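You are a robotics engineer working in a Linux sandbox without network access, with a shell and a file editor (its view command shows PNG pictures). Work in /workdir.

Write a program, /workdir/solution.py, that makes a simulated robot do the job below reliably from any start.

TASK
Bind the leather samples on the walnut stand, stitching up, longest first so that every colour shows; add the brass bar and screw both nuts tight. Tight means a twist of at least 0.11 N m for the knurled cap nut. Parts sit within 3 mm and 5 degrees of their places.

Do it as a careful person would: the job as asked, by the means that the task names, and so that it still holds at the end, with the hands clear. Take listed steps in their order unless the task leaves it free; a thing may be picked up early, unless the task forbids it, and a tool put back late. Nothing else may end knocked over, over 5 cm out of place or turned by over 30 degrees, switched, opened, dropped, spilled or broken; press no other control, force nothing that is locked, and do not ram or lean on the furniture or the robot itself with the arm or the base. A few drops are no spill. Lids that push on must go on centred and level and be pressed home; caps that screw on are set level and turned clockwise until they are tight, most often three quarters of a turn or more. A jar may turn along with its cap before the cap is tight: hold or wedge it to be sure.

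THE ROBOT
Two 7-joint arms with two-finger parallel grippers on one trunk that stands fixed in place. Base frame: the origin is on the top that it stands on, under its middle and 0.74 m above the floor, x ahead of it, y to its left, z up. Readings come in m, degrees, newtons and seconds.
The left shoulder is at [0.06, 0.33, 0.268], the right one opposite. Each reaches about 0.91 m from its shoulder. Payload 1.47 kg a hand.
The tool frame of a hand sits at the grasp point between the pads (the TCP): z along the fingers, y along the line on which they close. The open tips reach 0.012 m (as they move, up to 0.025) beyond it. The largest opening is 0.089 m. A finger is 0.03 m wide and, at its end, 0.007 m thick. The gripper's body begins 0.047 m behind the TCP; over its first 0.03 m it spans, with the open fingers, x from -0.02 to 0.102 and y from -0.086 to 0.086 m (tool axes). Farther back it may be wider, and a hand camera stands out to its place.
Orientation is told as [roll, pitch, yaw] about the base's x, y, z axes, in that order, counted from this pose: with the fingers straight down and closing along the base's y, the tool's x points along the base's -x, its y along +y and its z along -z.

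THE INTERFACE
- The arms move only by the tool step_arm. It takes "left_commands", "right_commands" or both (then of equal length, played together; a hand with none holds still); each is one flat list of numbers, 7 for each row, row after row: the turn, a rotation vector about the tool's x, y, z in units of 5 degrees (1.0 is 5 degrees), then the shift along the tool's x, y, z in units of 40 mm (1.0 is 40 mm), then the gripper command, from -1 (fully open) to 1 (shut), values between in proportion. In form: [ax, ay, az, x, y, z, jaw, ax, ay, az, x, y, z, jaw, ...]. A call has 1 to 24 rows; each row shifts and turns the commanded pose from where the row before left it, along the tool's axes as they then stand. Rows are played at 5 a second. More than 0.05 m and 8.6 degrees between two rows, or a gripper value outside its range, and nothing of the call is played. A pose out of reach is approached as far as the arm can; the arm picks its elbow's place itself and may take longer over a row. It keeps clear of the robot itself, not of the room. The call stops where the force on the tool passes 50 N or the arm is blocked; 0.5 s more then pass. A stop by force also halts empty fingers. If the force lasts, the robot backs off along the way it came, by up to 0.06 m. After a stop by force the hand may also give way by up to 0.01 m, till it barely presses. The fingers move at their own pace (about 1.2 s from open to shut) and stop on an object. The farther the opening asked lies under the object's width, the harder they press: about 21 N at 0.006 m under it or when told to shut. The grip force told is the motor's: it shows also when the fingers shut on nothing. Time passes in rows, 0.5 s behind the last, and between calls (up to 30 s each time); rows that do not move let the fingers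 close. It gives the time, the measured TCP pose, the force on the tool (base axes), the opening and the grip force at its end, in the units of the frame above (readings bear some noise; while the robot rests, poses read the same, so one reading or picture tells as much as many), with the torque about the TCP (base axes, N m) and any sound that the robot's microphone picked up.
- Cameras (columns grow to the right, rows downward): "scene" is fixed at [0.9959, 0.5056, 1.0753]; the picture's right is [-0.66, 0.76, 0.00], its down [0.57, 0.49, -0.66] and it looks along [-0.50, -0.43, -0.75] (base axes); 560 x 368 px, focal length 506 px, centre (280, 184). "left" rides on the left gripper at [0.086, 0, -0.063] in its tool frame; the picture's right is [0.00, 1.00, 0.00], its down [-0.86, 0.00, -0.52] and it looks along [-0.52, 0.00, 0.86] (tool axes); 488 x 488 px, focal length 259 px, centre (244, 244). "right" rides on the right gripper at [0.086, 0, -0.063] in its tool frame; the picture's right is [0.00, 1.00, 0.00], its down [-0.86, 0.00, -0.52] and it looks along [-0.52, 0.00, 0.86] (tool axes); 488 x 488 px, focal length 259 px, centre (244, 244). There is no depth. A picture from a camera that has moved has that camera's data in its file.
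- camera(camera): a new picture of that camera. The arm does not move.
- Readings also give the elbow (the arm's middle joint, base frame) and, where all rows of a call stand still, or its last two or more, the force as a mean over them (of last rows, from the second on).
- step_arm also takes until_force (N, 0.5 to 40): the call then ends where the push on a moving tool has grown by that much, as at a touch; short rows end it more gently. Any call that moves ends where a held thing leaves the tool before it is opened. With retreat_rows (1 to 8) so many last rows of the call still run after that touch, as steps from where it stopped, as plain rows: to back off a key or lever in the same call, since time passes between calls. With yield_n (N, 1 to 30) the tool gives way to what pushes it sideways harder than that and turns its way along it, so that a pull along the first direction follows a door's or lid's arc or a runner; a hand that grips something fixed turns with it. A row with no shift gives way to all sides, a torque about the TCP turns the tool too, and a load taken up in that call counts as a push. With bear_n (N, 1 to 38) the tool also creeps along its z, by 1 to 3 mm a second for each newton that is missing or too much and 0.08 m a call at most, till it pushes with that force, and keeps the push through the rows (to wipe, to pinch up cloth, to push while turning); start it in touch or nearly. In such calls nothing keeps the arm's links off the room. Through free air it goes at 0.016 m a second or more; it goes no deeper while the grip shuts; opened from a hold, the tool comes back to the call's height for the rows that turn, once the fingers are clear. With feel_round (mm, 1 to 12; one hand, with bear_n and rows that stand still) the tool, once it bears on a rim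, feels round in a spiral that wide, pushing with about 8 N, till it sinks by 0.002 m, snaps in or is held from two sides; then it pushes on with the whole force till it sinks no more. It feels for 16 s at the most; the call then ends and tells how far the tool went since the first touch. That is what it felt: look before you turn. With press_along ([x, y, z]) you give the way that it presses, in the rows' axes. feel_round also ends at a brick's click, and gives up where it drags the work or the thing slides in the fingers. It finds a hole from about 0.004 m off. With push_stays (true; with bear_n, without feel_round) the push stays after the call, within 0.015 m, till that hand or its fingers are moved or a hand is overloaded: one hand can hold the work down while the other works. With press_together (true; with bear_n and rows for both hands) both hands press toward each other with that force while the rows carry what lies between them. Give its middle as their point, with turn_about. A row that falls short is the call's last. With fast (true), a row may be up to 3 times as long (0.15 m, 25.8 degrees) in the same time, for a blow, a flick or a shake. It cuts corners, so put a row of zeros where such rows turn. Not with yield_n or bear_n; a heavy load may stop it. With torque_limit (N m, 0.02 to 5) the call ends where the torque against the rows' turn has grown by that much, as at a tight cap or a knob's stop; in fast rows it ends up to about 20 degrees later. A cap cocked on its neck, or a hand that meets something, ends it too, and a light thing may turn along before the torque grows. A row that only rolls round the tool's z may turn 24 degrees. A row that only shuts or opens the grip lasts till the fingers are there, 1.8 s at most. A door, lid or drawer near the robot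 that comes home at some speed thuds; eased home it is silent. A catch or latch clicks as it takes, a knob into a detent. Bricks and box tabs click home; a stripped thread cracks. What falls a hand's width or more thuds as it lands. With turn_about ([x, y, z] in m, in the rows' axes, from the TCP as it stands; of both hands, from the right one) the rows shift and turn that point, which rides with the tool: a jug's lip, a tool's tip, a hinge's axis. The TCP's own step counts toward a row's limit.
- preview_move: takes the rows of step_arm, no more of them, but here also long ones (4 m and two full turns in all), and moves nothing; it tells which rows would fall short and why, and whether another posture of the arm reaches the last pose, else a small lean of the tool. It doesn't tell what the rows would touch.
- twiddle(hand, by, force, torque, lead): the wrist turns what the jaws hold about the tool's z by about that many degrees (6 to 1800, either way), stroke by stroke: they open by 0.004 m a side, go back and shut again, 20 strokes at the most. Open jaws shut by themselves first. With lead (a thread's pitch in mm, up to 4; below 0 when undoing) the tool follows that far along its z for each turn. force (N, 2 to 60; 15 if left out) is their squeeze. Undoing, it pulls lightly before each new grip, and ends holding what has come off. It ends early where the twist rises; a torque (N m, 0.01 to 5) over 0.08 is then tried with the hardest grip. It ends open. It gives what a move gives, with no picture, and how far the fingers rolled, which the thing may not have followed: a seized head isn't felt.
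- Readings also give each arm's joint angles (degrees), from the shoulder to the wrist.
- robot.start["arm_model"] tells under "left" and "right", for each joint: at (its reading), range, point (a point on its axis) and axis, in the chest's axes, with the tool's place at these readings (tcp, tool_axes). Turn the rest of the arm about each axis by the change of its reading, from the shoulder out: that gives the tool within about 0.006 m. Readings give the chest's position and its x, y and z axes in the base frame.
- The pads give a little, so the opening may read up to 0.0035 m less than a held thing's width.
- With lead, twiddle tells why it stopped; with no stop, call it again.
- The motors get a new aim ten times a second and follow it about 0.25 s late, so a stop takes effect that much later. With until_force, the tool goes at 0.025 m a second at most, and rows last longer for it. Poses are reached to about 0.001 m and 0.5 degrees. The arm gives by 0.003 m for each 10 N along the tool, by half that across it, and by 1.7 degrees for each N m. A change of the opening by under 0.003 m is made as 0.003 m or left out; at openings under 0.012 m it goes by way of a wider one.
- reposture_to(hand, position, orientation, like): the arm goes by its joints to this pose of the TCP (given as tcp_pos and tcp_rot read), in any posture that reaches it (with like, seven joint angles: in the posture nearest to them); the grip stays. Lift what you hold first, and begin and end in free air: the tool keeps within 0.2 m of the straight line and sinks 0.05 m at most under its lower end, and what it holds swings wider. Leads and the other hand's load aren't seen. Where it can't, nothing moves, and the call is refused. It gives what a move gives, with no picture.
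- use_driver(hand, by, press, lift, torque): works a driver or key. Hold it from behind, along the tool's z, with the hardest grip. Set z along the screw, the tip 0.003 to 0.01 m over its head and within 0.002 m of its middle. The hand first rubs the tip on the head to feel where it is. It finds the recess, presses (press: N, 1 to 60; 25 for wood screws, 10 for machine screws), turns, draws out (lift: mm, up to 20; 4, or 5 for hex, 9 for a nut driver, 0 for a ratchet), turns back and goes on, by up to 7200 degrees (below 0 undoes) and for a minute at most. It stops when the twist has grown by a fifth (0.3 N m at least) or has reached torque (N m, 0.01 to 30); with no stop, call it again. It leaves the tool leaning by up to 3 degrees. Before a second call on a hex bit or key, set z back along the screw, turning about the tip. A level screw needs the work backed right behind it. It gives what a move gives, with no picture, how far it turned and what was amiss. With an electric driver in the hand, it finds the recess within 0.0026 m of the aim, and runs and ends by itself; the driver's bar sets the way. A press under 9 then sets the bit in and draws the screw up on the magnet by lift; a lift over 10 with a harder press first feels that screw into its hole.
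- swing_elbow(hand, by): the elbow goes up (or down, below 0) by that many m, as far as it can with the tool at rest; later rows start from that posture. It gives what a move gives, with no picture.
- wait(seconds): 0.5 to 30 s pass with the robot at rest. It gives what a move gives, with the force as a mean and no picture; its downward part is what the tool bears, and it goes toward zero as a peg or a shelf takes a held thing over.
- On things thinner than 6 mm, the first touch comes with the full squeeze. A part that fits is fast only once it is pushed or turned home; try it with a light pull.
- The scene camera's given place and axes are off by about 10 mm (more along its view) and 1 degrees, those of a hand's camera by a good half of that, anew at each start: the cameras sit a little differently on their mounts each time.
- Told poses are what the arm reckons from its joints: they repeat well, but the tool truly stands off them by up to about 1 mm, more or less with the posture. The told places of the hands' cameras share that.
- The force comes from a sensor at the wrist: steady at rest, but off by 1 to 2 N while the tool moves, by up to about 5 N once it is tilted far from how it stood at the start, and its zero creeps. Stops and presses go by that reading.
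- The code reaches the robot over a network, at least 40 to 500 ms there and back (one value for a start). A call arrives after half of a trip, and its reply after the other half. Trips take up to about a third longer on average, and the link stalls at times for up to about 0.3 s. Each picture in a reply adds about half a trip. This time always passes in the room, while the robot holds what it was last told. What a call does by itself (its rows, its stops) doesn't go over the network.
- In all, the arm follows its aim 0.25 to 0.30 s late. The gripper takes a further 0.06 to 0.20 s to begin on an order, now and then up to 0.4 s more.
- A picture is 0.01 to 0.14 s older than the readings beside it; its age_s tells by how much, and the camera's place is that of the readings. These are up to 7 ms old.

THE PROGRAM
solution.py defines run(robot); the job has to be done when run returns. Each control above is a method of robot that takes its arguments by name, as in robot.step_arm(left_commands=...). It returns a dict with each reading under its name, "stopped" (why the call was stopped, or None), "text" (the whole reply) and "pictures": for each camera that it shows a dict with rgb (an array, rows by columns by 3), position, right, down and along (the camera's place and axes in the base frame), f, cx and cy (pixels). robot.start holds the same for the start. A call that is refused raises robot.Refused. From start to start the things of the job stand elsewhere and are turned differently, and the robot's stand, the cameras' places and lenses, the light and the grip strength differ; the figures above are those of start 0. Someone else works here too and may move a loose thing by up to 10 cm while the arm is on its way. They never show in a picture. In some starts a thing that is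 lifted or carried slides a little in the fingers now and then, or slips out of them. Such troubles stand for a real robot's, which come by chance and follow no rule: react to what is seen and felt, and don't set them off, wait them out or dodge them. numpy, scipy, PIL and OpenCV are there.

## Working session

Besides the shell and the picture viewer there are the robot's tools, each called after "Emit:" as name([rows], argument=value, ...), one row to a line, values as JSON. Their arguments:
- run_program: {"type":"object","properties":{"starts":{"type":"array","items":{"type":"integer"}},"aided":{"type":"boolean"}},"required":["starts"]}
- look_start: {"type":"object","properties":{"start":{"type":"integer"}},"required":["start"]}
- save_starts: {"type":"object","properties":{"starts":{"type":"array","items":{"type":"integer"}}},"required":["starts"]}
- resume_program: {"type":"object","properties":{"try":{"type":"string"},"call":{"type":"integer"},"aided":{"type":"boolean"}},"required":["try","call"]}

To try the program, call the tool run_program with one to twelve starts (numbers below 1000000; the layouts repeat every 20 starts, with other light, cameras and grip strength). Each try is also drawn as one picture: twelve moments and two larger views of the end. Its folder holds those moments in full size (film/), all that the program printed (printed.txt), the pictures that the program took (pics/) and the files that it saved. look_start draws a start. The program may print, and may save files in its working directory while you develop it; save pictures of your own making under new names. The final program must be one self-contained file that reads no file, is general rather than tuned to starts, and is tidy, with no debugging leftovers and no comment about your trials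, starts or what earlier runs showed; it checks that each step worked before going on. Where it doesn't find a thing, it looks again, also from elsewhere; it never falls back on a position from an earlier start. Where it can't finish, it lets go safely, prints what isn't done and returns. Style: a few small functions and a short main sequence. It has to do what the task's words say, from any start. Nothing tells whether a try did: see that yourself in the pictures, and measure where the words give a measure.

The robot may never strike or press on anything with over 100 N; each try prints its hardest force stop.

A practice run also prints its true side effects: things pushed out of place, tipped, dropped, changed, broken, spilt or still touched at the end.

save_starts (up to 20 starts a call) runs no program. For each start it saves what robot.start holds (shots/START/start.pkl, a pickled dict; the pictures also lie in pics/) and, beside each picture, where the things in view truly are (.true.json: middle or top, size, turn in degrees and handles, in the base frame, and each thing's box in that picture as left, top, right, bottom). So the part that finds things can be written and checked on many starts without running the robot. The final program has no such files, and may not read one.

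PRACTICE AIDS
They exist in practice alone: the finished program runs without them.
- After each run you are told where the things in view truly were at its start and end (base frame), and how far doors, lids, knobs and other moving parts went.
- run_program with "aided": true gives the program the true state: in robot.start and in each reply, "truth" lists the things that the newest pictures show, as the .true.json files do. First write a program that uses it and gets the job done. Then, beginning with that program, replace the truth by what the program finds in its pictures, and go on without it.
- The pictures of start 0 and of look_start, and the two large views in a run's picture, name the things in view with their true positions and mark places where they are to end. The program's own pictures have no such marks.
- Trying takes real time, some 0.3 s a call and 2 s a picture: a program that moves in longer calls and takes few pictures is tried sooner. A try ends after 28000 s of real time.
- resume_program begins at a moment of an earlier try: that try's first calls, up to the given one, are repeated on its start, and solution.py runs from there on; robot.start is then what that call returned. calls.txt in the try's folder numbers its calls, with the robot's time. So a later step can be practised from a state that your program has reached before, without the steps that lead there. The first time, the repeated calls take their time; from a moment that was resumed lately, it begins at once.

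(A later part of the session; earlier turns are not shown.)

```bash
cd /workdir; cat src/a_geom.py src/b_shapes.py src/g_parts.py
```

```text
"""Bind the leather samples on the walnut stand, add the brass bar and screw both nuts tight.

Lengths are in metres, angles in degrees and poses are 4 x 4 matrices. The frame of a sample or
of the bar lies on its top face between the holes, that of the stand on the table between the
posts; x runs toward the free end and z points up. A nut's frame lies in the mouth of its bore.
"""
import collections
import contextlib
import copy
import functools
import itertools

import cv2
import numpy as np
from scipy.spatial.transform import Rotation

HOLE_Y, HOLE_RADIUS, HOLE_INSET = 0.018, 0.0034, 0.014
SAMPLE_LENGTHS = np.linspace(0.152, 0.053, 10)
SAMPLE_WIDTH, SAMPLE_THICK, SAMPLE_REST = 0.054, 0.005, 0.021
SEAM_INSET, STITCH_PITCH, STITCHED = 0.004, 0.00365, 2.6
BAR_WIDTH, BAR_THICK = 0.022, 0.008
BOARD_LENGTH, BOARD_WIDTH, BOARD_THICK = 0.31, 0.232, 0.008
STAND_BACK, STAND_FRONT, STAND_HALF, STAND_TOP = -0.0298, 0.1597, 0.0448, 0.0183
POST_TOP, POST_RADIUS, THREAD_RADIUS, THREAD_LENGTH, THREAD_PITCH = 0.0874, 0.0025, 0.0029, 0.010, 0.001
NUT_RADIUS, NUT_HEIGHT, STROKE, TIGHT, FIRM = 0.0085, 0.014, 100, 0.125, 0.15
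FULLY_OPEN, FINGER_HALF, PLAY = 0.0888, 0.0162, 0.0125


class Trouble(Exception):
    """A step did not work out."""


# ---------------------------------------------------------------- poses and boxes

def pose(rotation=np.eye(3), position=(0, 0, 0)):
    result = np.eye(4)
    result[:3, :3], result[:3, 3] = rotation, position
    return result


def shift(x=0.0, y=0.0, z=0.0):
    return pose(position=(x, y, z))


def turn(x=0.0, y=0.0, z=0.0):
    return pose(cv2.Rodrigues(np.radians([x, y, z]))[0])


def inv(frame):
    return np.linalg.inv(frame)


def carry(frame, points):
    return np.asarray(points) @ frame[:3, :3].T + frame[:3, 3]


def unit(vectors):
    return vectors / (np.linalg.norm(vectors, axis=-1, keepdims=True) + 1e-12)


def wrap(angle):
    return (angle + 180) % 360 - 180


def turn_between(first, second):
    """The rotation vector from one pose to another, in the axes of the first."""
    return Rotation.from_matrix(first[:3, :3].T @ second[:3, :3]).as_rotvec(degrees=True)


def distance(first, second):
    return np.linalg.norm(first[:3, 3] - second[:3, 3])


def heading(frame):
    return np.degrees(np.arctan2(frame[1, 0], frame[0, 0]))


def tilt(frame):
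    return np.degrees(np.arccos(np.clip(frame[2, 2], -1, 1)))


def lean(frame):
    """The shortest turn that takes the vertical to the frame's z."""
    return unit(np.cross((0, 0, 1), frame[:3, 2] + (1e-9, 0, 0))) * tilt(frame)


def levelled(frame):
    return pose((turn(*-lean(frame)) @ frame)[:3, :3], frame[:3, 3])


HERE, DOWN = np.eye(4), turn(y=180)
TURNED_OVER = shift(z=-SAMPLE_THICK) @ turn(x=180)
CAMERA = shift(0.086, 0, -0.0635) @ turn(y=-31.13) @ turn(z=90)


class Box:
    def __init__(self, frame, x, y, z):
        low, high = np.sort([x, y, z]).T
        self.frame, self.half = frame @ shift(*(low + high) / 2), (high - low) / 2

    def moved(self, frame, grown=0.0):
        box = copy.copy(self)
        box.frame, box.half = frame @ self.frame, self.half + grown
        return box

    def corners(self):
        return carry(self.frame, self.half * list(itertools.product((-1, 1), repeat=3)))

    def hides(self, eye, points, margin):
        """Which points lie behind the box, seen from the eye."""
        back = inv(self.frame)
        eye = carry(back, eye)
        rays = carry(back, points) - eye + 1e-12
        cuts = np.stack([(side * (self.half + margin) - eye) / rays for side in (-1, 1)])
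        enter, leave = cuts.min(0).max(-1), cuts.max(0).min(-1)
        return (enter < leave) & (enter < 1) & (leave > 0)


def headroom(boxes, others, margin=0.0):
    """How far the boxes have to rise to stay clear of the others; below zero, how far they may sink."""
    frames = np.array([(box.frame, other.frame) for box in boxes for other in others])
    halves = np.array([(box.half, other.half) for box in boxes for other in others]).reshape(-1, 6, 1)
    edges = frames[:, :, :3, :3].transpose(0, 1, 3, 2).reshape(-1, 6, 3)
    crossed = np.cross(edges[:, :3, None], edges[:, None, 3:]).reshape(-1, 9, 3)
    axes = unit(np.concatenate([edges, crossed + (0, 0, 1e-9)], 1))
    apart, slope = axes @ (frames[:, 0] - frames[:, 1])[:, :3, 3:], axes[..., 2:] + 1e-12
    reach = abs(axes @ edges.transpose(0, 2, 1)) @ halves + margin
    enter, leave = np.sort([(-reach - apart) / slope, (reach - apart) / slope], axis=0)
    return np.where(enter.max(1) < leave.min(1), leave.min(1), -1).max()


def lowest(boxes):
    return min(box.corners()[:, 2].min() for box in boxes)


def finger_reach(opening):
    """How far the finger tips stand beyond the TCP; they swing on parallel links."""
    return np.sqrt(0.055 ** 2 - (opening / 2 - 0.0089) ** 2) - 0.0298


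@functools.lru_cache
def hand_shape(opening):
    tip, gap = finger_reach(opening), opening / 2
    boxes = [Box(HERE, (0.07, 0.104), (-0.024, 0.024), (-0.12, -0.049)),
             Box(HERE, (-0.02, 0.04), (-0.052, 0.052), (-0.2, -0.047)),
             Box(HERE, (-0.04, 0), (-0.05, 0.05), (-0.2, -0.077)),
             Box(HERE, (-0.058, 0), (-0.03, 0.03), (-0.2, -0.077))]
    for side in (-1, 1):
        boxes += [Box(HERE, (-half, half), (side * gap, side * (gap + thick)), (tip - 0.1, tip - short))
                  for half, thick, short in ((FINGER_HALF, 0.007, 0), (0.009, 0.013, 0.008), (0.018, 0.03, 0.045), (0.018, 0.041, 0.06))]
    return boxes


def hand_boxes(tool, opening):
    """The hand as boxes, its camera first."""
    return [box.moved(tool) for box in hand_shape(opening)]


# ---------------------------------------------------------------- outlines
# An outline gives, for an eye in the thing's frame, the points and directions of its clear edges.

def line(start, end, spacing=0.003):
    start, end = np.array(start, float), np.array(end, float)
    points = np.linspace(start, end, 2 + int(np.linalg.norm(end - start) / spacing))
    return np.hstack([points, np.tile(unit(end - start), (len(points), 1))])


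def arc(centre, radius, first, last, count):
    angles = np.radians(np.linspace(first, last, count))
    cos, sin, zero = np.cos(angles), np.sin(angles), np.zeros(count)
    return np.hstack([centre + radius * np.c_[cos, sin, zero], np.c_[-sin, cos, zero]])


def rim(back, front, half, z, corner):
    """The straight parts of a rectangle with round corners, anticlockwise."""
    return np.vstack([line((back + corner, -half, z), (front - corner, -half, z), 0.004),
                      line((front, corner - half, z), (front, half - corner, z)),
                      line((front - corner, half, z), (back + corner, half, z), 0.004),
                      line((back, half - corner, z), (back, corner - half, z))])


def slab_edges(top, thick, eye):
    """The upper rim where it stands free, and both rims where the side shows broadly."""
    rays = eye - top[:, :3]
    outward = np.cross(top[:, 3:], (0, 0, 1))
    side = thick * (unit(rays) * outward).sum(1) / np.linalg.norm(rays, axis=1)
    return top[side < 0.001], top[side > 0.012], top[side > 0.012] - (0, 0, thick, 0, 0, 0)


def hole_edges():
    return np.vstack([arc((0, y, 0), HOLE_RADIUS, 0, 340, 18) for y in (-HOLE_Y, HOLE_Y)])


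def sample_outline(length):
    top = rim(-HOLE_INSET, length - HOLE_INSET, SAMPLE_WIDTH / 2, 0, 0.007)
    top = top[top[:, 4] < 0.5]
    return lambda eye: np.vstack([hole_edges(), *slab_edges(top, SAMPLE_THICK, eye)[:2]])


def bar_outline(eye):
    free, _, foot = slab_edges(rim(-BAR_WIDTH / 2, BAR_WIDTH / 2, SAMPLE_WIDTH / 2, 0, 0.004), BAR_THICK, eye)
    return np.vstack([hole_edges(), free, foot])


def board_outline(eye):
    return rim(-BOARD_LENGTH / 2, BOARD_LENGTH / 2, BOARD_WIDTH / 2, BOARD_THICK, 0.004)[::2]


def stand_outline(eye):
    free, _, foot = slab_edges(rim(STAND_BACK, STAND_FRONT, STAND_HALF, STAND_TOP, 0.005), 0.015, eye)
    edges = [free, foot]
    for post in np.array([(0, -HOLE_Y, 0), (0, HOLE_Y, 0)]):
        away = (post - eye) * (1, 1, 0)
        facing = np.degrees(np.arctan2(away[1], away[0]))
        edges.append(arc(post + (0, 0, POST_TOP), 0.002, facing - 30, facing + 30, 5))
        for side in np.cross(unit(away), [(0, 0, 1), (0, 0, -1)]):
            for radius, low, high in ((POST_RADIUS, 0.04, POST_TOP - THREAD_LENGTH - 0.003),
                                      (THREAD_RADIUS, POST_TOP - THREAD_LENGTH + 0.002, POST_TOP - 0.002)):
                edges.append(line(post + radius * side + (0, 0, low), post + radius * side + (0, 0, high)))
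    return np.vstack(edges)


def finger_outline(eye):
    tip, edges = finger_reach(FULLY_OPEN), []
    for side in (-1, 1):
        pad = side * (FULLY_OPEN / 2 + 0.00006)
        edges += [line((0.0162, pad + side * 0.0067, tip - 0.004), (0.0162, pad + side * 0.0067, tip - 0.011), 0.0015),
                  line((0.0149, pad + side * 0.003, tip - 0.0017), (0.0149, pad + side * 0.0055, tip - 0.0017), 0.001),
                  line((-0.009, pad, tip - 0.00185), (0.009, pad, tip - 0.00185)),
                  line((-0.0143, pad, tip - 0.007), (-0.0143, pad, tip - 0.036))]
    return np.vstack(edges)


# ---------------------------------------------------------------- parts

Hold = collections.namedtuple("Hold", "cost pitch pose width")


class Part:
    """A thing to be bound: frame is where it lies, if that is known, and place where it belongs on the stand."""
    frame, tried, misses = None, False, 0

    def box(self, grown=0.0):
        return self.body.moved(self.frame, grown)

    def holds(self):
        """Each way to take it between the fingers, with the hand's pose on it."""
        for (cost, anchor), (yaw, width), pitch in itertools.product(self.anchors, self.widths.items(), range(-165, 181, 15)):
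            for aside in (0, 0.009, -0.009):
                off_corner = abs(aside - 0.009 * (abs(pitch) > 15))
                depth = (0.005 if pitch else self.bite) - finger_reach(width)
                yield Hold(cost + 120 * off_corner, pitch, anchor @ turn(z=yaw) @ turn(y=pitch) @ DOWN @ shift(aside, 0, depth), width)

    def seat(self, stand, hand):
        """Where the hand, posed so on it, has it in its place; turned as far as may be to keep the camera toward the robot."""
        return min((stand @ self.place @ turn(z=spin) @ hand for spin in self.spins), key=lambda tool: abs(heading(tool @ DOWN)))


class Plate(Part):
    bite, rounding = 0.004, np.array([0.003, 0.003, 0.0025])

    def in_fingers(self, view, frame):
        """Where it hangs in the fingers, as near to where it was gripped as the picture allows."""
        fits = [refit([view], self.outline, frame, slack) for slack in self.slacks]
        frame, support = best((frame, support - 0.1 * rank) for rank, (frame, support) in enumerate(fits))
        if support < 0.3:
            raise Trouble(f"{self.name} has shifted in the fingers")
        return frame

    def is_on(self, stand, view, blockers):
        """Whether its outline shows at its place, with another colour beyond its free end."""
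        place = stand @ self.place
        frame, support = refit([view], self.outline, place, (0, 0, 1, 0.001, 0.001, 0.001), blockers)
        return support > 0.3 and distance(frame, place) < 0.004 and contrast([view], place, self.end) > 0.15


class Sample(Plate):
    spins, thick, widths = (0,), SAMPLE_THICK, {0: SAMPLE_WIDTH, 180: SAMPLE_WIDTH}
    slacks = [(1, 5, 1, 0.005, 0.001, 0.003)]

    def __init__(self, number):
        self.length = self.size = SAMPLE_LENGTHS[number]
        self.end = self.length - HOLE_INSET
        self.name, self.outline = f"sample {number + 1}", sample_outline(self.length)
        self.place = shift(z=STAND_TOP + SAMPLE_THICK * (number + 1))
        self.body = Box(HERE, (-HOLE_INSET, self.end), (-SAMPLE_WIDTH / 2, SAMPLE_WIDTH / 2), (-self.thick, 0))
        middle = min(self.length / 2 - HOLE_INSET, 0.055)
        self.anchors = [(30 * abs(x - middle), shift(x, 0, -0.0025)) for x in {middle, 0.002, self.length - 0.03}]

    def suits(self, hold):
        """Whether the camera sees past the sample to the posts when it is held so."""
        return (hold.pose @ CAMERA)[0, 3] < -0.02

    def confirm(self, views):
        """Forgets where it lay unless it still shows there."""
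        if self.frame is not None:
            frame, support = refit(views, self.outline, self.frame, (0, 0, 3, 0.005, 0.005, 0.002))
            self.frame = frame if support > 0.45 else None

    def follow(self, view):
        """Finds it again in a picture from just above, and tells from the seams which way up it is."""
        top = self.frame if tilt(self.frame) < 90 else self.frame @ TURNED_OVER
        top, support = fit_plate([view], self.outline, refit([view], self.outline, top, (1, 1, 3, 0.005, 0.005, 0.005))[0])
        self.frame = top if stitching(view, top, self.length) > STITCHED else top @ TURNED_OVER
        return support > 0.35


class Bar(Plate):
    name, spins, thick, size, end = "the bar", (0, 180), BAR_THICK, SAMPLE_WIDTH, BAR_WIDTH / 2
    outline, anchors = staticmethod(bar_outline), [(0, shift(z=-0.0025))]
    widths, slacks = {**Sample.widths, 90: BAR_WIDTH, 270: BAR_WIDTH}, [(0.5, 0.7, 0.5, 0.002, 0.0005, 0.0003)] + Sample.slacks
    place = shift(z=STAND_TOP + len(SAMPLE_LENGTHS) * SAMPLE_THICK + BAR_THICK)
    body = Box(HERE, (-BAR_WIDTH / 2, BAR_WIDTH / 2), (-SAMPLE_WIDTH / 2, SAMPLE_WIDTH / 2), (-BAR_THICK, 0))

    def suits(self, hold):
        return hold.width > BAR_WIDTH

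    def sightings(self, views, point):
        return [(frame, support) for frame, support in fit_bar(views, point) if support > (0.65 if frame[2, 3] > 0.035 else 0.5)]

    def follow(self, view):
        self.frame, support = refit([view], self.outline, self.frame, (1, 1, 3, 0.003, 0.003, 0.001))
        return support > 0.35


class Nut(Part):
    size, bite, spins, turned = 2 * NUT_RADIUS, 0.0025, range(0, 360, 15), 0
    anchors, widths = [(0, shift(z=NUT_HEIGHT / 2))], dict.fromkeys(spins, size)
    rounding = np.array([0.008, 0.008, 0.006])
    body = Box(HERE, (-NUT_RADIUS, NUT_RADIUS), (-NUT_RADIUS, NUT_RADIUS), (0, NUT_HEIGHT))

    def __init__(self, side):
        self.name, self.place = "the second nut" if side > 0 else "the first nut", Bar.place @ shift(y=side * HOLE_Y)

    def suits(self, hold):
        """Whether it stands upright and on the axis that the wrist turns about when it is held so."""
        return np.hypot(*hold.pose[:2, 3]) < 0.001 and tilt(self.frame) < 1

    def sightings(self, views, point):
        self.views = views
        return [(frame, score) for frame, score in [fit_nut(views, point)] if score > 0.28]

    def follow(self, view):
        middle = self.box().frame[:3, 3]
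        self.views = self.views[-2:] + [view]
        fresh, _ = fit_nut(self.views, middle)
        turned = self.frame if tilt(inv(self.frame) @ fresh) < 25 else fresh
        self.frame, score = fit_nut([view], middle, pose(turned[:3, :3])[None])
        return score > 0.26
```

```bash
cd /workdir; cat src/f_brass.py; cat dev/trace.py dev/state.py dev/x4.py tr.sh; ls runs | tail -40
```

```text
# ---------------------------------------------------------------- finding brass

COMPASS = arc((0, 0, 0), 1, 0, 352.5, 48)[:, :2]
NUT_POINTS = np.vstack([arc((0, 0, z - NUT_HEIGHT / 2), radius, 0, 345, 24)[:, :3] for radius, z in
                        ((NUT_RADIUS, 0), (NUT_RADIUS, 0.01), (0.0073, 0.0119), (0.0033, 0.0134), (0, NUT_HEIGHT))])
NUT_TURNS = np.array([turn(z=yaw) @ turn(y=tip) for tip in range(0, 181, 15) for yaw in range(0, 360, 10) if tip % 180 or not yaw])


def brass_blobs(view):
    """The convex outlines of a picture's brass-coloured areas."""
    red, green, blue = view.image.transpose(2, 0, 1) + 4
    mask = (blue / np.percentile(blue / green, 85) < 0.56 * green) & (red > 0.95 * green) & (red < 2 * green)
    mask = cv2.morphologyEx(mask.astype(np.uint8), cv2.MORPH_OPEN, np.ones((3, 3)))
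    contours, _ = cv2.findContours(mask, cv2.RETR_EXTERNAL, cv2.CHAIN_APPROX_NONE)
    return [cv2.convexHull(contour)[:, 0].astype(float) for contour in contours if len(contour) > 20]


def box_round(view, blob, z):
    """An upright box round the thing that shows as this blob and has its middle at this height."""
    middle, size, angle = cv2.minAreaRect(view.on_level(blob, z)[:, :2].astype(np.float32))
    (width, length), angle = sorted(size), angle + 90 * (size[0] < size[1])
    return Box(shift(*middle, z) @ turn(z=angle), (-length / 2, length / 2), (-width / 2, width / 2), (-0.009, 0.009))


def boxes_near(view, point, within):
    """The boxes round the blobs that lie near the point, the nearest first."""
    boxes = [box_round(view, blob, point[2]) for blob in brass_blobs(view)]
    boxes = [box for box in boxes if distance(box.frame, shift(*point)) < within and box.half[1] > 0.003]
    return sorted(boxes, key=lambda box: distance(box.frame, shift(*point)))


def brass_spots(views, ground, known):
    """Boxes round whatever is of brass, lies on the ground and is not one of the known things."""
    found, spots = [], []
    for view in views:
        eye = view.camera[:3, 3]
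        for blob in brass_blobs(view):
            ray = view.on_level(np.tile((blob.min(0) + blob.max(0)) / 2, (101, 1)), np.linspace(0.1, 0, 101)[:, None])
            landed = np.any([box.hides(eye, ray, 0) | box.hides(eye, ray - (0, 0, 0.007), 0) for box in ground], 0)
            point = ray[landed.argmax()]
            if landed.any() and not any(box.hides(eye, point, 0.003) for box in known):
                cut_off = abs(blob - view.centre).max() > view.centre[0] - 2
                found.append((cut_off - unit(eye - point)[2], box_round(view, blob, point[2])))
    for _, box in sorted(found, key=lambda item: item[0]):
        if box.half[1] > 0.004 and box.half[0] < 0.04 and not any(headroom([box], [spot]) > 0 for spot in spots):
            spots.append(box)
    return spots


def nut_silhouettes(view, middle, turns):
    """For each turn of a nut near the middle: how well it matches the picture, and at which pixel."""
    shades = np.log(view.image + 6)
    shades = np.dstack([shades[..., 1] - shades[..., 2], shades[..., :2].mean(2)])
    centre = view.project(middle)
    reach = ((view.project(middle + NUT_POINTS @ turns[:, :3, :3].transpose(0, 2, 1)) - centre) @ COMPASS.T).max(1)
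    radii = reach[:, None] / np.maximum(COMPASS @ COMPASS.T, 1e-6)
    normals, edge = COMPASS[radii.argmin(2)][:, None], (radii.min(2)[..., None] * COMPASS)[:, None]
    chosen = np.tile(np.r_[centre, 0], (len(turns), 1))
    for shifts, sizes in ((range(-4, 5), [0]), ((-0.4, 0, 0.4), (-0.5, 0, 0.7))):
        tries = chosen[:, None] + list(itertools.product(shifts, shifts, sizes))
        pixels = [edge + tries[:, :, None, :2] + (tries[:, :, None, 2:] + side) * normals for side in (-1, 1)]
        inner, outer = (cv2.remap(shades, side.reshape(len(turns), -1, 2).astype(np.float32), None, cv2.INTER_LINEAR) for side in pixels)
        yellower, brighter = np.moveaxis((inner - outer).reshape(len(turns), -1, len(COMPASS), 2), 3, 0)
        yellower = np.maximum(yellower, 0)
        scores = np.sqrt(yellower * (abs(brighter) + yellower)).clip(0, 0.9).mean(2)
        chosen = tries[np.arange(len(turns)), scores.argmax(1)]
    return scores.max(1), chosen[:, :2]


def bore_evidence(view, frame, offset):
    """Above zero where a dark bore shows in an even face, below where that should show but does not."""
    facing = unit(frame[:3, 3] - view.camera[:3, 3]) @ frame[:3, 2]
    if facing < 0.3:
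        return 0.0
    rings = np.array([arc((0, 0, -NUT_HEIGHT / 2), radius, 0, 345, 24)[:, :3] for radius in (0.002, 0.0042, 0.0065)])
    bore, *face = np.log(view.colours(view.project(carry(frame, rings)) + offset)[..., :2].sum(2) + 12)
    return facing ** 2 * np.clip(np.percentile(face[0] - bore, 25) - np.mean(abs(face - np.median(face))), -0.1, 0.1)


def fit_nut(views, point, turns=NUT_TURNS):
    """The pose of the nut whose middle is near the point, and how clearly it shows."""
    scores, rays = 0.01 * np.isin(np.round(turns[:, 2, 2], 2), (-1, 0, 1)), []
    for view in views:
        for box in boxes_near(view, point, 0.02)[:1]:
            middle = box.frame[:3, 3]
            matches, pixels = nut_silhouettes(view, middle, turns)
            bores = [bore_evidence(view, shift(*middle) @ turned, pixel - view.project(middle)) for turned, pixel in zip(turns, pixels)]
            scores = scores + (matches + bores) / len(views)
            rays.append((view.camera[:3, 3], unit(view.rays(pixels))))
    k = scores.argmax()
    weights = [1e-6 * np.eye(3) + np.diag((0, 0, 0.01))] + [np.eye(3) - np.outer(ray[k], ray[k]) for _, ray in rays]
    places = [point] + [eye for eye, _ in rays]
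    middle = np.linalg.solve(sum(weights), sum(weight @ place for weight, place in zip(weights, places)))
    return shift(*middle) @ turns[k] @ shift(z=-NUT_HEIGHT / 2), scores[k]


def fit_bar(views, point):
    """The poses in which a bar near the point fits the pictures, each with its support."""
    tips = [(0, 0), (0, 15), (0, -15), (15, 0), (-15, 0), (30, 0), (-30, 0), (0, 30), (0, -30), (0, 90), (0, -90)]
    guesses = [box.frame @ turn(z=90) @ turn(x=roll) @ turn(y=pitch) @ shift(z=BAR_THICK / 2)
               for view in views for box in boxes_near(view, point, 0.025) if box.half[0] > 0.018 for roll, pitch in tips]
    guesses = [search(views, bar_outline, guess, (0.003, 0.003, 0.003), 0.0015) for guess in guesses]
    return [fit_plate(views, bar_outline, guess) for guess in distinct(guesses)]




# ================================================================ dev tracing
import time as _time, traceback as _tb, builtins as _b
_out = open('trace.txt', 'w')
_state = {'robot': None, 'bench': None}
def T(*a):
    r = _state['robot']
    t = next((x[2]['time'] for x in reversed(r.log) if x[0] != 'note' and 'time' in x[2]), 0) if r else 0
    n = sum(x[0] != 'note' for x in r.log) - 1 if r else 0
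    _b.print(f"[{t:6.1f} #{n} cpu{_time.process_time():5.0f}]", *a, file=_out, flush=True)
def print(*a):
    T('>>>', *a); _b.print(*a)
def _desc(x):
    if isinstance(x, np.bool_): return str(x)
    if isinstance(x, np.ndarray) and x.shape == (4, 4): return show(x)
    if isinstance(x, Part): return x.name + (' @' + show(x.frame) if x.frame is not None else '')
    if isinstance(x, (float, np.floating)): return f'{x:.3f}'
    if isinstance(x, np.ndarray): return str(np.round(x, 3))
    if isinstance(x, tuple): return '(' + ', '.join(_desc(y) for y in x) + ')'
    if isinstance(x, list) and x and isinstance(x[0], tuple) and len(x[0]) == 2: return 'best ' + _desc(best(x))
    if isinstance(x, list): return f'[{len(x)}]'
    if isinstance(x, Arm): return x.side
    if isinstance(x, (Bench, View)) or callable(x): return '.'
    if isinstance(x, Box): return 'box ' + show(x.frame) + str(mm(x.half))
    return str(x)[:60]
def _wrap(owner, name, before=True, after=True, args=True):
    f = owner[name] if isinstance(owner, dict) else getattr(owner, name)
    def g(*a, **k):
        if before: T(name, *([_desc(x) for x in a] if args else []))
        r = f(*a, **k)
        if after: T('  ' + name, '->', _desc(r), *[_desc(x) for x in a if isinstance(x, Part)])
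        return r
    if isinstance(owner, dict): owner[name] = g
    else: setattr(owner, name, g)
G = globals()
for _n in ('bind', 'fasten', 'thread', 'start_nut', 'tighten', 'let_go', 'put_down', 'drag'): _wrap(G, _n, after=False)
for _n in ('locate', 'pick_up', 'hover', 'shows_in_place', 'stitching', 'refit', 'fit_nut', 'fit_bar', 'level_mount', 'find_stand', 'follow_stand', 'find_board', 'stroke', 'finds_on_post', 'touch_post'): _wrap(G, _n, before=False)
for _n in ('survey', 'look_round'): _wrap(Bench, _n)
_wrap(Bench, 'park', after=False)
_fr = Arm.feel_round
def _f2(s, m):
    a = s.tool; _fr(s, m); T('    feel_round', show(a), '->', show(s.tool), _state['robot'].log[-1][2]['stopped'])
Arm.feel_round = _f2
_choose = Bench.choose
def _c(s, plans, opening):
    r = _choose(s, plans, opening); T('  choose', len(plans), '->', s.arm.side, *([f'{r[0]:.2f}'] + [show(x) for x in r[1]] if r else ['NONE'])); return r
Bench.choose = _c
_cf = Arm.can_follow
def _cf2(s, path):
    r = _cf(s, path)
    if not r: T('    preview', _state['robot'].log[-1][2]['text'].split('(')[-1][:110], show(path[-1]))
    return r
Arm.can_follow = _cf2
_move = Arm.move
def _m(s, *goals, **k):
    r = _move(s, *goals, **k)
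    if not r: T('    stopped', s.side, str(s.stopped)[:70], show(s.tool), 'goal', show(goals[-1]), 'twist', s.twist)
    return r
Arm.move = _m
_use = Arm.use
def _u(s, skill, **k):
    r = _use(s, skill, **k)
    if skill != 'reposture_to' or r['stopped']: T('    use', skill, k if skill != 'reposture_to' else '', '->', r['stopped'], r.get('fingers rolled'), show(s.tool), mm(s.opening))
    return r
Arm.use = _u
_fp = Bench.find_parts
def _f(s, views):
    _fp(s, views)
    for p in s.samples: 
        if p not in s.bound: T('   ', _desc(p))
    for b in s.spots: T('    spot', _desc(b))
Bench.find_parts = _f
_look = Arm.look
def _l(s):
    v = _look(s); T('    picture', sum(x[0] == 'camera' for x in _state['robot'].log), s.side, show(v.tool)); _state['robot'].note('mount', s.mount); return v
Arm.look = _l
_init = Bench.__init__
def _i(s, robot): _init(s, robot); _state['bench'] = s
Bench.__init__ = _i
_run = run
_persist = persist
def persist(bench, step, *a):
    if sum(x[0] != 'note' for x in _state['robot'].log) > G.get('LIMIT', 1500): raise Trouble('dev limit')
    return _persist(bench, step, *a)
_survey = Bench.survey
def _s(s):
    if sum(x[0] != 'note' for x in _state['robot'].log) > G.get('LIMIT', 1500): raise Trouble('dev limit')
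    _survey(s)
Bench.survey = _s
def run(robot):
    _state['robot'] = r = Logger(robot)
    try: (G.get('experiment') or _run)(r)
    except Exception: T(_tb.format_exc()); _b.print(_tb.format_exc()[-600:])
    finally: T('end'); r.save()
"""python dev/state.py RUN CALL -> writes dev/st.py holding the bench state as of that call (from the trace)"""
import sys,re; sys.path.insert(0,'/workdir')
from dev.load import *
exec(source('/workdir/dev/log.py'))
run,call=sys.argv[1],int(sys.argv[2])
def P(txt):
    n=[float(x) for x in re.search(r'\[(-?[\d.]+) (-?[\d.]+) (-?[\d.]+) \| (-?[\d.]+) (-?[\d.]+) (-?[\d.]+)\]',txt).groups()]
    return pose(Rotation.from_euler('xyz',n[3:],degrees=True).as_matrix(),np.array(n[:3])/1e3)
log=readlog(run); arms,V=replay(run,globals()); S=dict(boards=[],samples={},bound=-1,spots=[],side='left'); names=[]
for l in open(f'/workdir/runs/{run}/trace.txt'):
    m=re.search(r'#(\d+)',l)
    if not m or int(m.group(1))>call: continue
    if 'level_mount ->' in l: S['stand']=P(l)
    if 'find_board ->' in l: S['boards'].append(P(l))
    m=re.search(r'\]     sample (\d+) @',l)
    if m and int(m.group(1)) not in S['samples']: S['samples'][int(m.group(1))]=P(l)
    m=re.search(r'\] (bind|fasten) \. ([^@\n]*)',l)
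    if m and m.group(2).strip() not in names: names.append(m.group(2).strip())
    m=re.search(r'picture \d+ (left|right)',l)
    if m: S['side']=m.group(1)
S['bound']=len(names)-1; S['mounts']={s:a.mount for s,a in arms.items()}; S['model']=log[0][2]['arm_model']
calls=[x for x in log if x[0]!='note']; S['jaw']={s:-1.0 for s in arms}; S['reads']={}
for n,kw,r in calls[:call+1]:
    for s in arms:
        if n=='step_arm' and s+'_commands' in kw: S['jaw'][s]=kw[s+'_commands'][-1]
    if 'left_tcp_pos' in r and n!='preview_move': S['reads']={k:v for k,v in r.items() if k not in('pictures','truth','text','arm_model')}
open('/workdir/dev/st.py','w').write('\nSTATE = '+repr(pickle.dumps(S))+'''
def restore(robot):
    S = pickle.loads(STATE); robot.start = dict(S['reads'], arm_model=S['model']); robot.log[0] = ('start', {}, robot.start)
    b = Bench(robot); b.stand = S['stand']; b.boards = S['boards']; b.bound = b.parts[:S['bound']]
    for a in b.arms: a.mount = S['mounts'][a.side]; a.jaw = S['jaw'][a.side]
    b.arm = b.arms[S['side'] == 'right']
    for k, s in enumerate(b.samples):
        s.frame = S['samples'][k + 1]; middle = shift(*s.box().frame[:2, 3]) @ turn(z=heading(s.frame))
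        b.pedestals.append(Box(middle, (0.008 - s.length / 2, s.length / 2 - 0.008), (-0.012, 0.012), (0, SAMPLE_REST - SAMPLE_THICK)))
        if s in b.bound: s.frame = None
    return b
def truly(robot, word):
    return [(mm(t['centre']).tolist(), t['yaw'], t['tilt']) for t in robot.truth if word in t['name']]
''')
print(S['bound'],S['side'],S['jaw'])
def experiment(robot):
    b = restore(robot); s = b.samples[2]; s.frame = None
    let_go(b); b.survey()
    persist(b, bind, s); let_go(b)
#!/bin/bash
# tr.sh run pattern [before] [max]
grep -B${3:-6} -m${4:-3} -E "$2" /workdir/runs/$1/trace.txt | sed -E 's/ +/ /g; s/ cpu ?[0-9]+//; s/stopped in row [0-9]+ \((left|right) hand\): //; s/-0\.0 /0 /g; s/ 0\.0 / 0 /g' | cut -c1-${W:-210}
019_start19
019_start2
019_start3
019_start5
019_start6
019_start7
019_start8
019_start9
020_start13
021_start0
021_start10
021_start11
021_start12
021_start14
021_start15
021_start16
021_start17
021_start19
021_start3
021_start8
021_start9
022_start14
023_start14
024_start14
025_start11
026_start9
027_start9
028_start9
029_start40
029_start41
029_start42
029_start43
029_start44
029_start45
029_start46
029_start47
029_start51
029_start53
029_start55
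029_start58
```

```bash
cd /workdir; ls runs/029_start41 runs/029_start41/film; for s in 41 44 58; do echo "== $s"; W=200 ./tr.sh 029_start$s '>>>' 8 2; done
```

```text
runs/029_start41:
calls.txt
film
film.png
log.pkl
pics
printed.txt
solution.py
trace.txt

runs/029_start41/film:
00_0s.png
01_24s.png
02_49s.png
03_84s.png
04_137s.png
05_172s.png
06_216s.png
07_274s.png
08_341s.png
09_470s.png
10_582s.png
11_692s.png
== 41
[ 643.0 #411] preview row 1: the arm would meet the robot's body; short by 0.023 m and 0 degrees; another posture of the arm reach [337.8 -78.4 37.5 | -180.0 -44.9 152.6]
[ 643.0 #412] preview row 1: the arm would meet the robot's body; short by 0.028 m and 0 degrees; another posture of the arm reach [337.5 -70.8 37.5 | -180.0 -44.9 -147.4]
[ 643.0 #413] preview row 1: the arm would meet the robot's body; short by 0.026 m and 0 degrees; another posture of the arm reach [336.6 -111.3 37.5 | -180.0 -44.9 122.6]
[ 643.0 #414] preview row 1: the arm would meet the robot's body; short by 0.023 m and 0 degrees; another posture of the arm reach [339.2 -108.4 37.5 | -180.0 -44.9 152.6]
[ 643.0 #415] preview row 1: the arm would meet the robot's body; short by 0.02 m and 0 degrees; another posture of the arm reache [360.1 307.9 37.5 | -180.0 -44.9 119.8]
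[ 643.0 #416] preview row 1: the arm would meet the robot's body; short by 0.02 m and 0 degrees; another posture of the arm reache [320.1 308.0 37.5 | -180.0 -44.9 119.8]
[ 643.0 #417] choose 1015 -> right 2.12 [324.3 -71.4 37.5 | 180.0 -44.9 -27.4]
[ 650.1 #418] stopped right None [168.6 305.4 38.0 | 180.0 -44.9 149.9] goal [168.9 305.4 58.8 | -180.0 -45.0 150.0] twist 0.11
[ 650.1 #418] >>> Trouble: the right arm did not get through.
--
[ 651.4 #420] preview row 1: the arm would meet the robot's body; short by 0.023 m and 0 degrees; another posture of the arm reach [337.8 -78.4 37.5 | -180.0 -44.9 152.6]
[ 651.4 #421] preview row 1: the arm would meet the robot's body; short by 0.028 m and 0 degrees; another posture of the arm reach [337.5 -70.8 37.5 | -180.0 -44.9 -147.4]
[ 651.4 #422] preview row 1: the arm would meet the robot's body; short by 0.028 m and 0 degrees; another posture of the arm reach [339.2 -108.4 37.5 | -180.0 -44.9 152.6]
[ 651.4 #423] preview row 1: the arm would meet the robot's body; short by 0.025 m and 0 degrees; another posture of the arm reach [335.1 -81.3 37.5 | -180.0 -44.9 122.6]
[ 651.4 #424] preview row 1: the arm would meet the robot's body; short by 0.02 m and 0 degrees; another posture of the arm reache [360.1 307.9 37.5 | -180.0 -44.9 119.8]
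[ 651.4 #425] preview row 1: the arm would meet the robot's body; short by 0.025 m and 0 degrees; another posture of the arm reach [336.6 -111.3 37.5 | -180.0 -44.9 122.6]
[ 651.4 #426] choose 1015 -> right 2.12 [324.3 -71.4 37.5 | 180.0 -44.9 -27.4]
[ 657.8 #427] stopped right None [168.6 305.4 38.0 | 180.0 -44.9 149.9] goal [168.6 305.4 58.8 | -180.0 -44.9 149.9] twist 0.09
[ 657.8 #427] >>> Trouble: the right arm did not get through.
== 44
[1055.2 #606] use swing_elbow {'by': 0.1} -> None None [326.5 469.9 213.1 | -174.0 6.6 11.3] 88.8
[1057.8 #608] use swing_elbow {'by': 0.1} -> None None [330.0 476.2 219.2 | -175.1 7.1 4.6] 88.8
[1064.5 #612] choose 95 -> right 1.58 [171.8 323.0 36.1 | 180.0 -45.0 165.0]
[1081.4 #617] stopped right None [173.5 322.4 71.4 | -179.9 -45.0 164.8] goal [171.8 323.0 66.1 | 180.0 -45.0 165.0] twist 0.03
[1082.8 #619] picture 59 right [173.7 322.3 71.3 | 179.9 -45.0 164.9]
[1082.8 #619] fit_nut -> ([164.3 324.9 8.7 | 0 0 0.0], 0.468)
[1082.8 #619] fit_nut -> ([164.4 324.8 8.5 | 0 0 0.0], 0.359)
[1086.2 #621] stopped right None [173.7 322.4 67.3 | -179.9 -45.0 164.8] goal [172.1 322.7 38.1 | 180.0 -45.0 165.0] twist 0.0
[1086.2 #621] >>> Trouble: something is in the way of the fingers at the second nut.
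--
[1168.7 #670] choose 24 -> right 2.13 [218.2 254.6 48.9 | 180.0 -40.0 180.0]
[1183.8 #676] picture 68 right [217.1 255.0 49.3 | -179.8 -40.3 179.8]
[1183.8 #676] look_round -> [2]
[1183.8 #676] fit_nut -> ([164.5 325.1 9.5 | 0 0 0.0], 0.488)
[1183.8 #676] locate -> None the second nut @[164.5 325.1 8.5 | 0 0 0.0]
[1183.8 #676] choose 0 -> right NONE
[1183.8 #677] choose 97 -> right 1.58 [171.4 321.1 36.1 | 180.0 -45.0 150.0]
[1190.2 #679] stopped right the arm was blocked (arm near the robot [181.1 306.6 72.0 | 179.9 -43.1 157.0] goal [171.4 321.1 71.6 | -180.0 -45.0 150.0] twist -0.03
[1190.2 #679] >>> Trouble: the right arm did not get through.
== 58
[ 575.1 #399] choose 32 -> right 2.13 [246.6 351.0 48.9 | 180.0 -40.0 150.0]
[ 580.3 #404] picture 50 right [246.6 351.1 48.7 | 179.9 -40.2 150.1]
[ 580.3 #404] look_round -> [2]
[ 580.3 #404] fit_nut -> ([163.8 316.2 8.4 | 0 0 0.0], 0.523)
[ 580.3 #404] locate -> None the first nut @[163.8 316.2 8.5 | 0 0 0.0]
[ 580.3 #404] choose 0 -> right NONE
[ 580.3 #405] choose 96 -> right 1.58 [170.7 312.2 36.1 | 180.0 -45.0 150.0]
[ 585.8 #407] stopped right the arm was blocked (arm near the robot [179.1 318.5 72.7 | 179.8 -44.3 150.1] goal [170.7 312.2 71.7 | -180.0 -45.0 150.0] twist -0.05
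[ 585.8 #407] >>> Trouble: the right arm did not get through.
--
[ 982.3 #630] look_round -> [2]
[ 982.3 #630] fit_nut -> ([95.1 239.6 4.3 | 0 75.0 0.0], 0.467)
[ 982.3 #630] locate -> None the second nut @[95.1 239.6 4.3 | 0 75.0 0.0]
[ 982.3 #630] choose 0 -> right NONE
[ 982.3 #631] preview row 9: the arm would meet the robot's body; short by 0.013 m and 7.0 degrees; no clear posture reaches the las [114.8 239.6 24.0 | 180.0 -60.0 180.0]
[ 982.3 #631] choose 2 -> right NONE
[ 982.3 #631] drag . the second nut @[95.1 239.6 4.3 | 0 75.0 0.0]
[ 982.3 #631] choose 0 -> right NONE
[ 982.3 #631] >>> Trouble: the second nut is out of reach.
```

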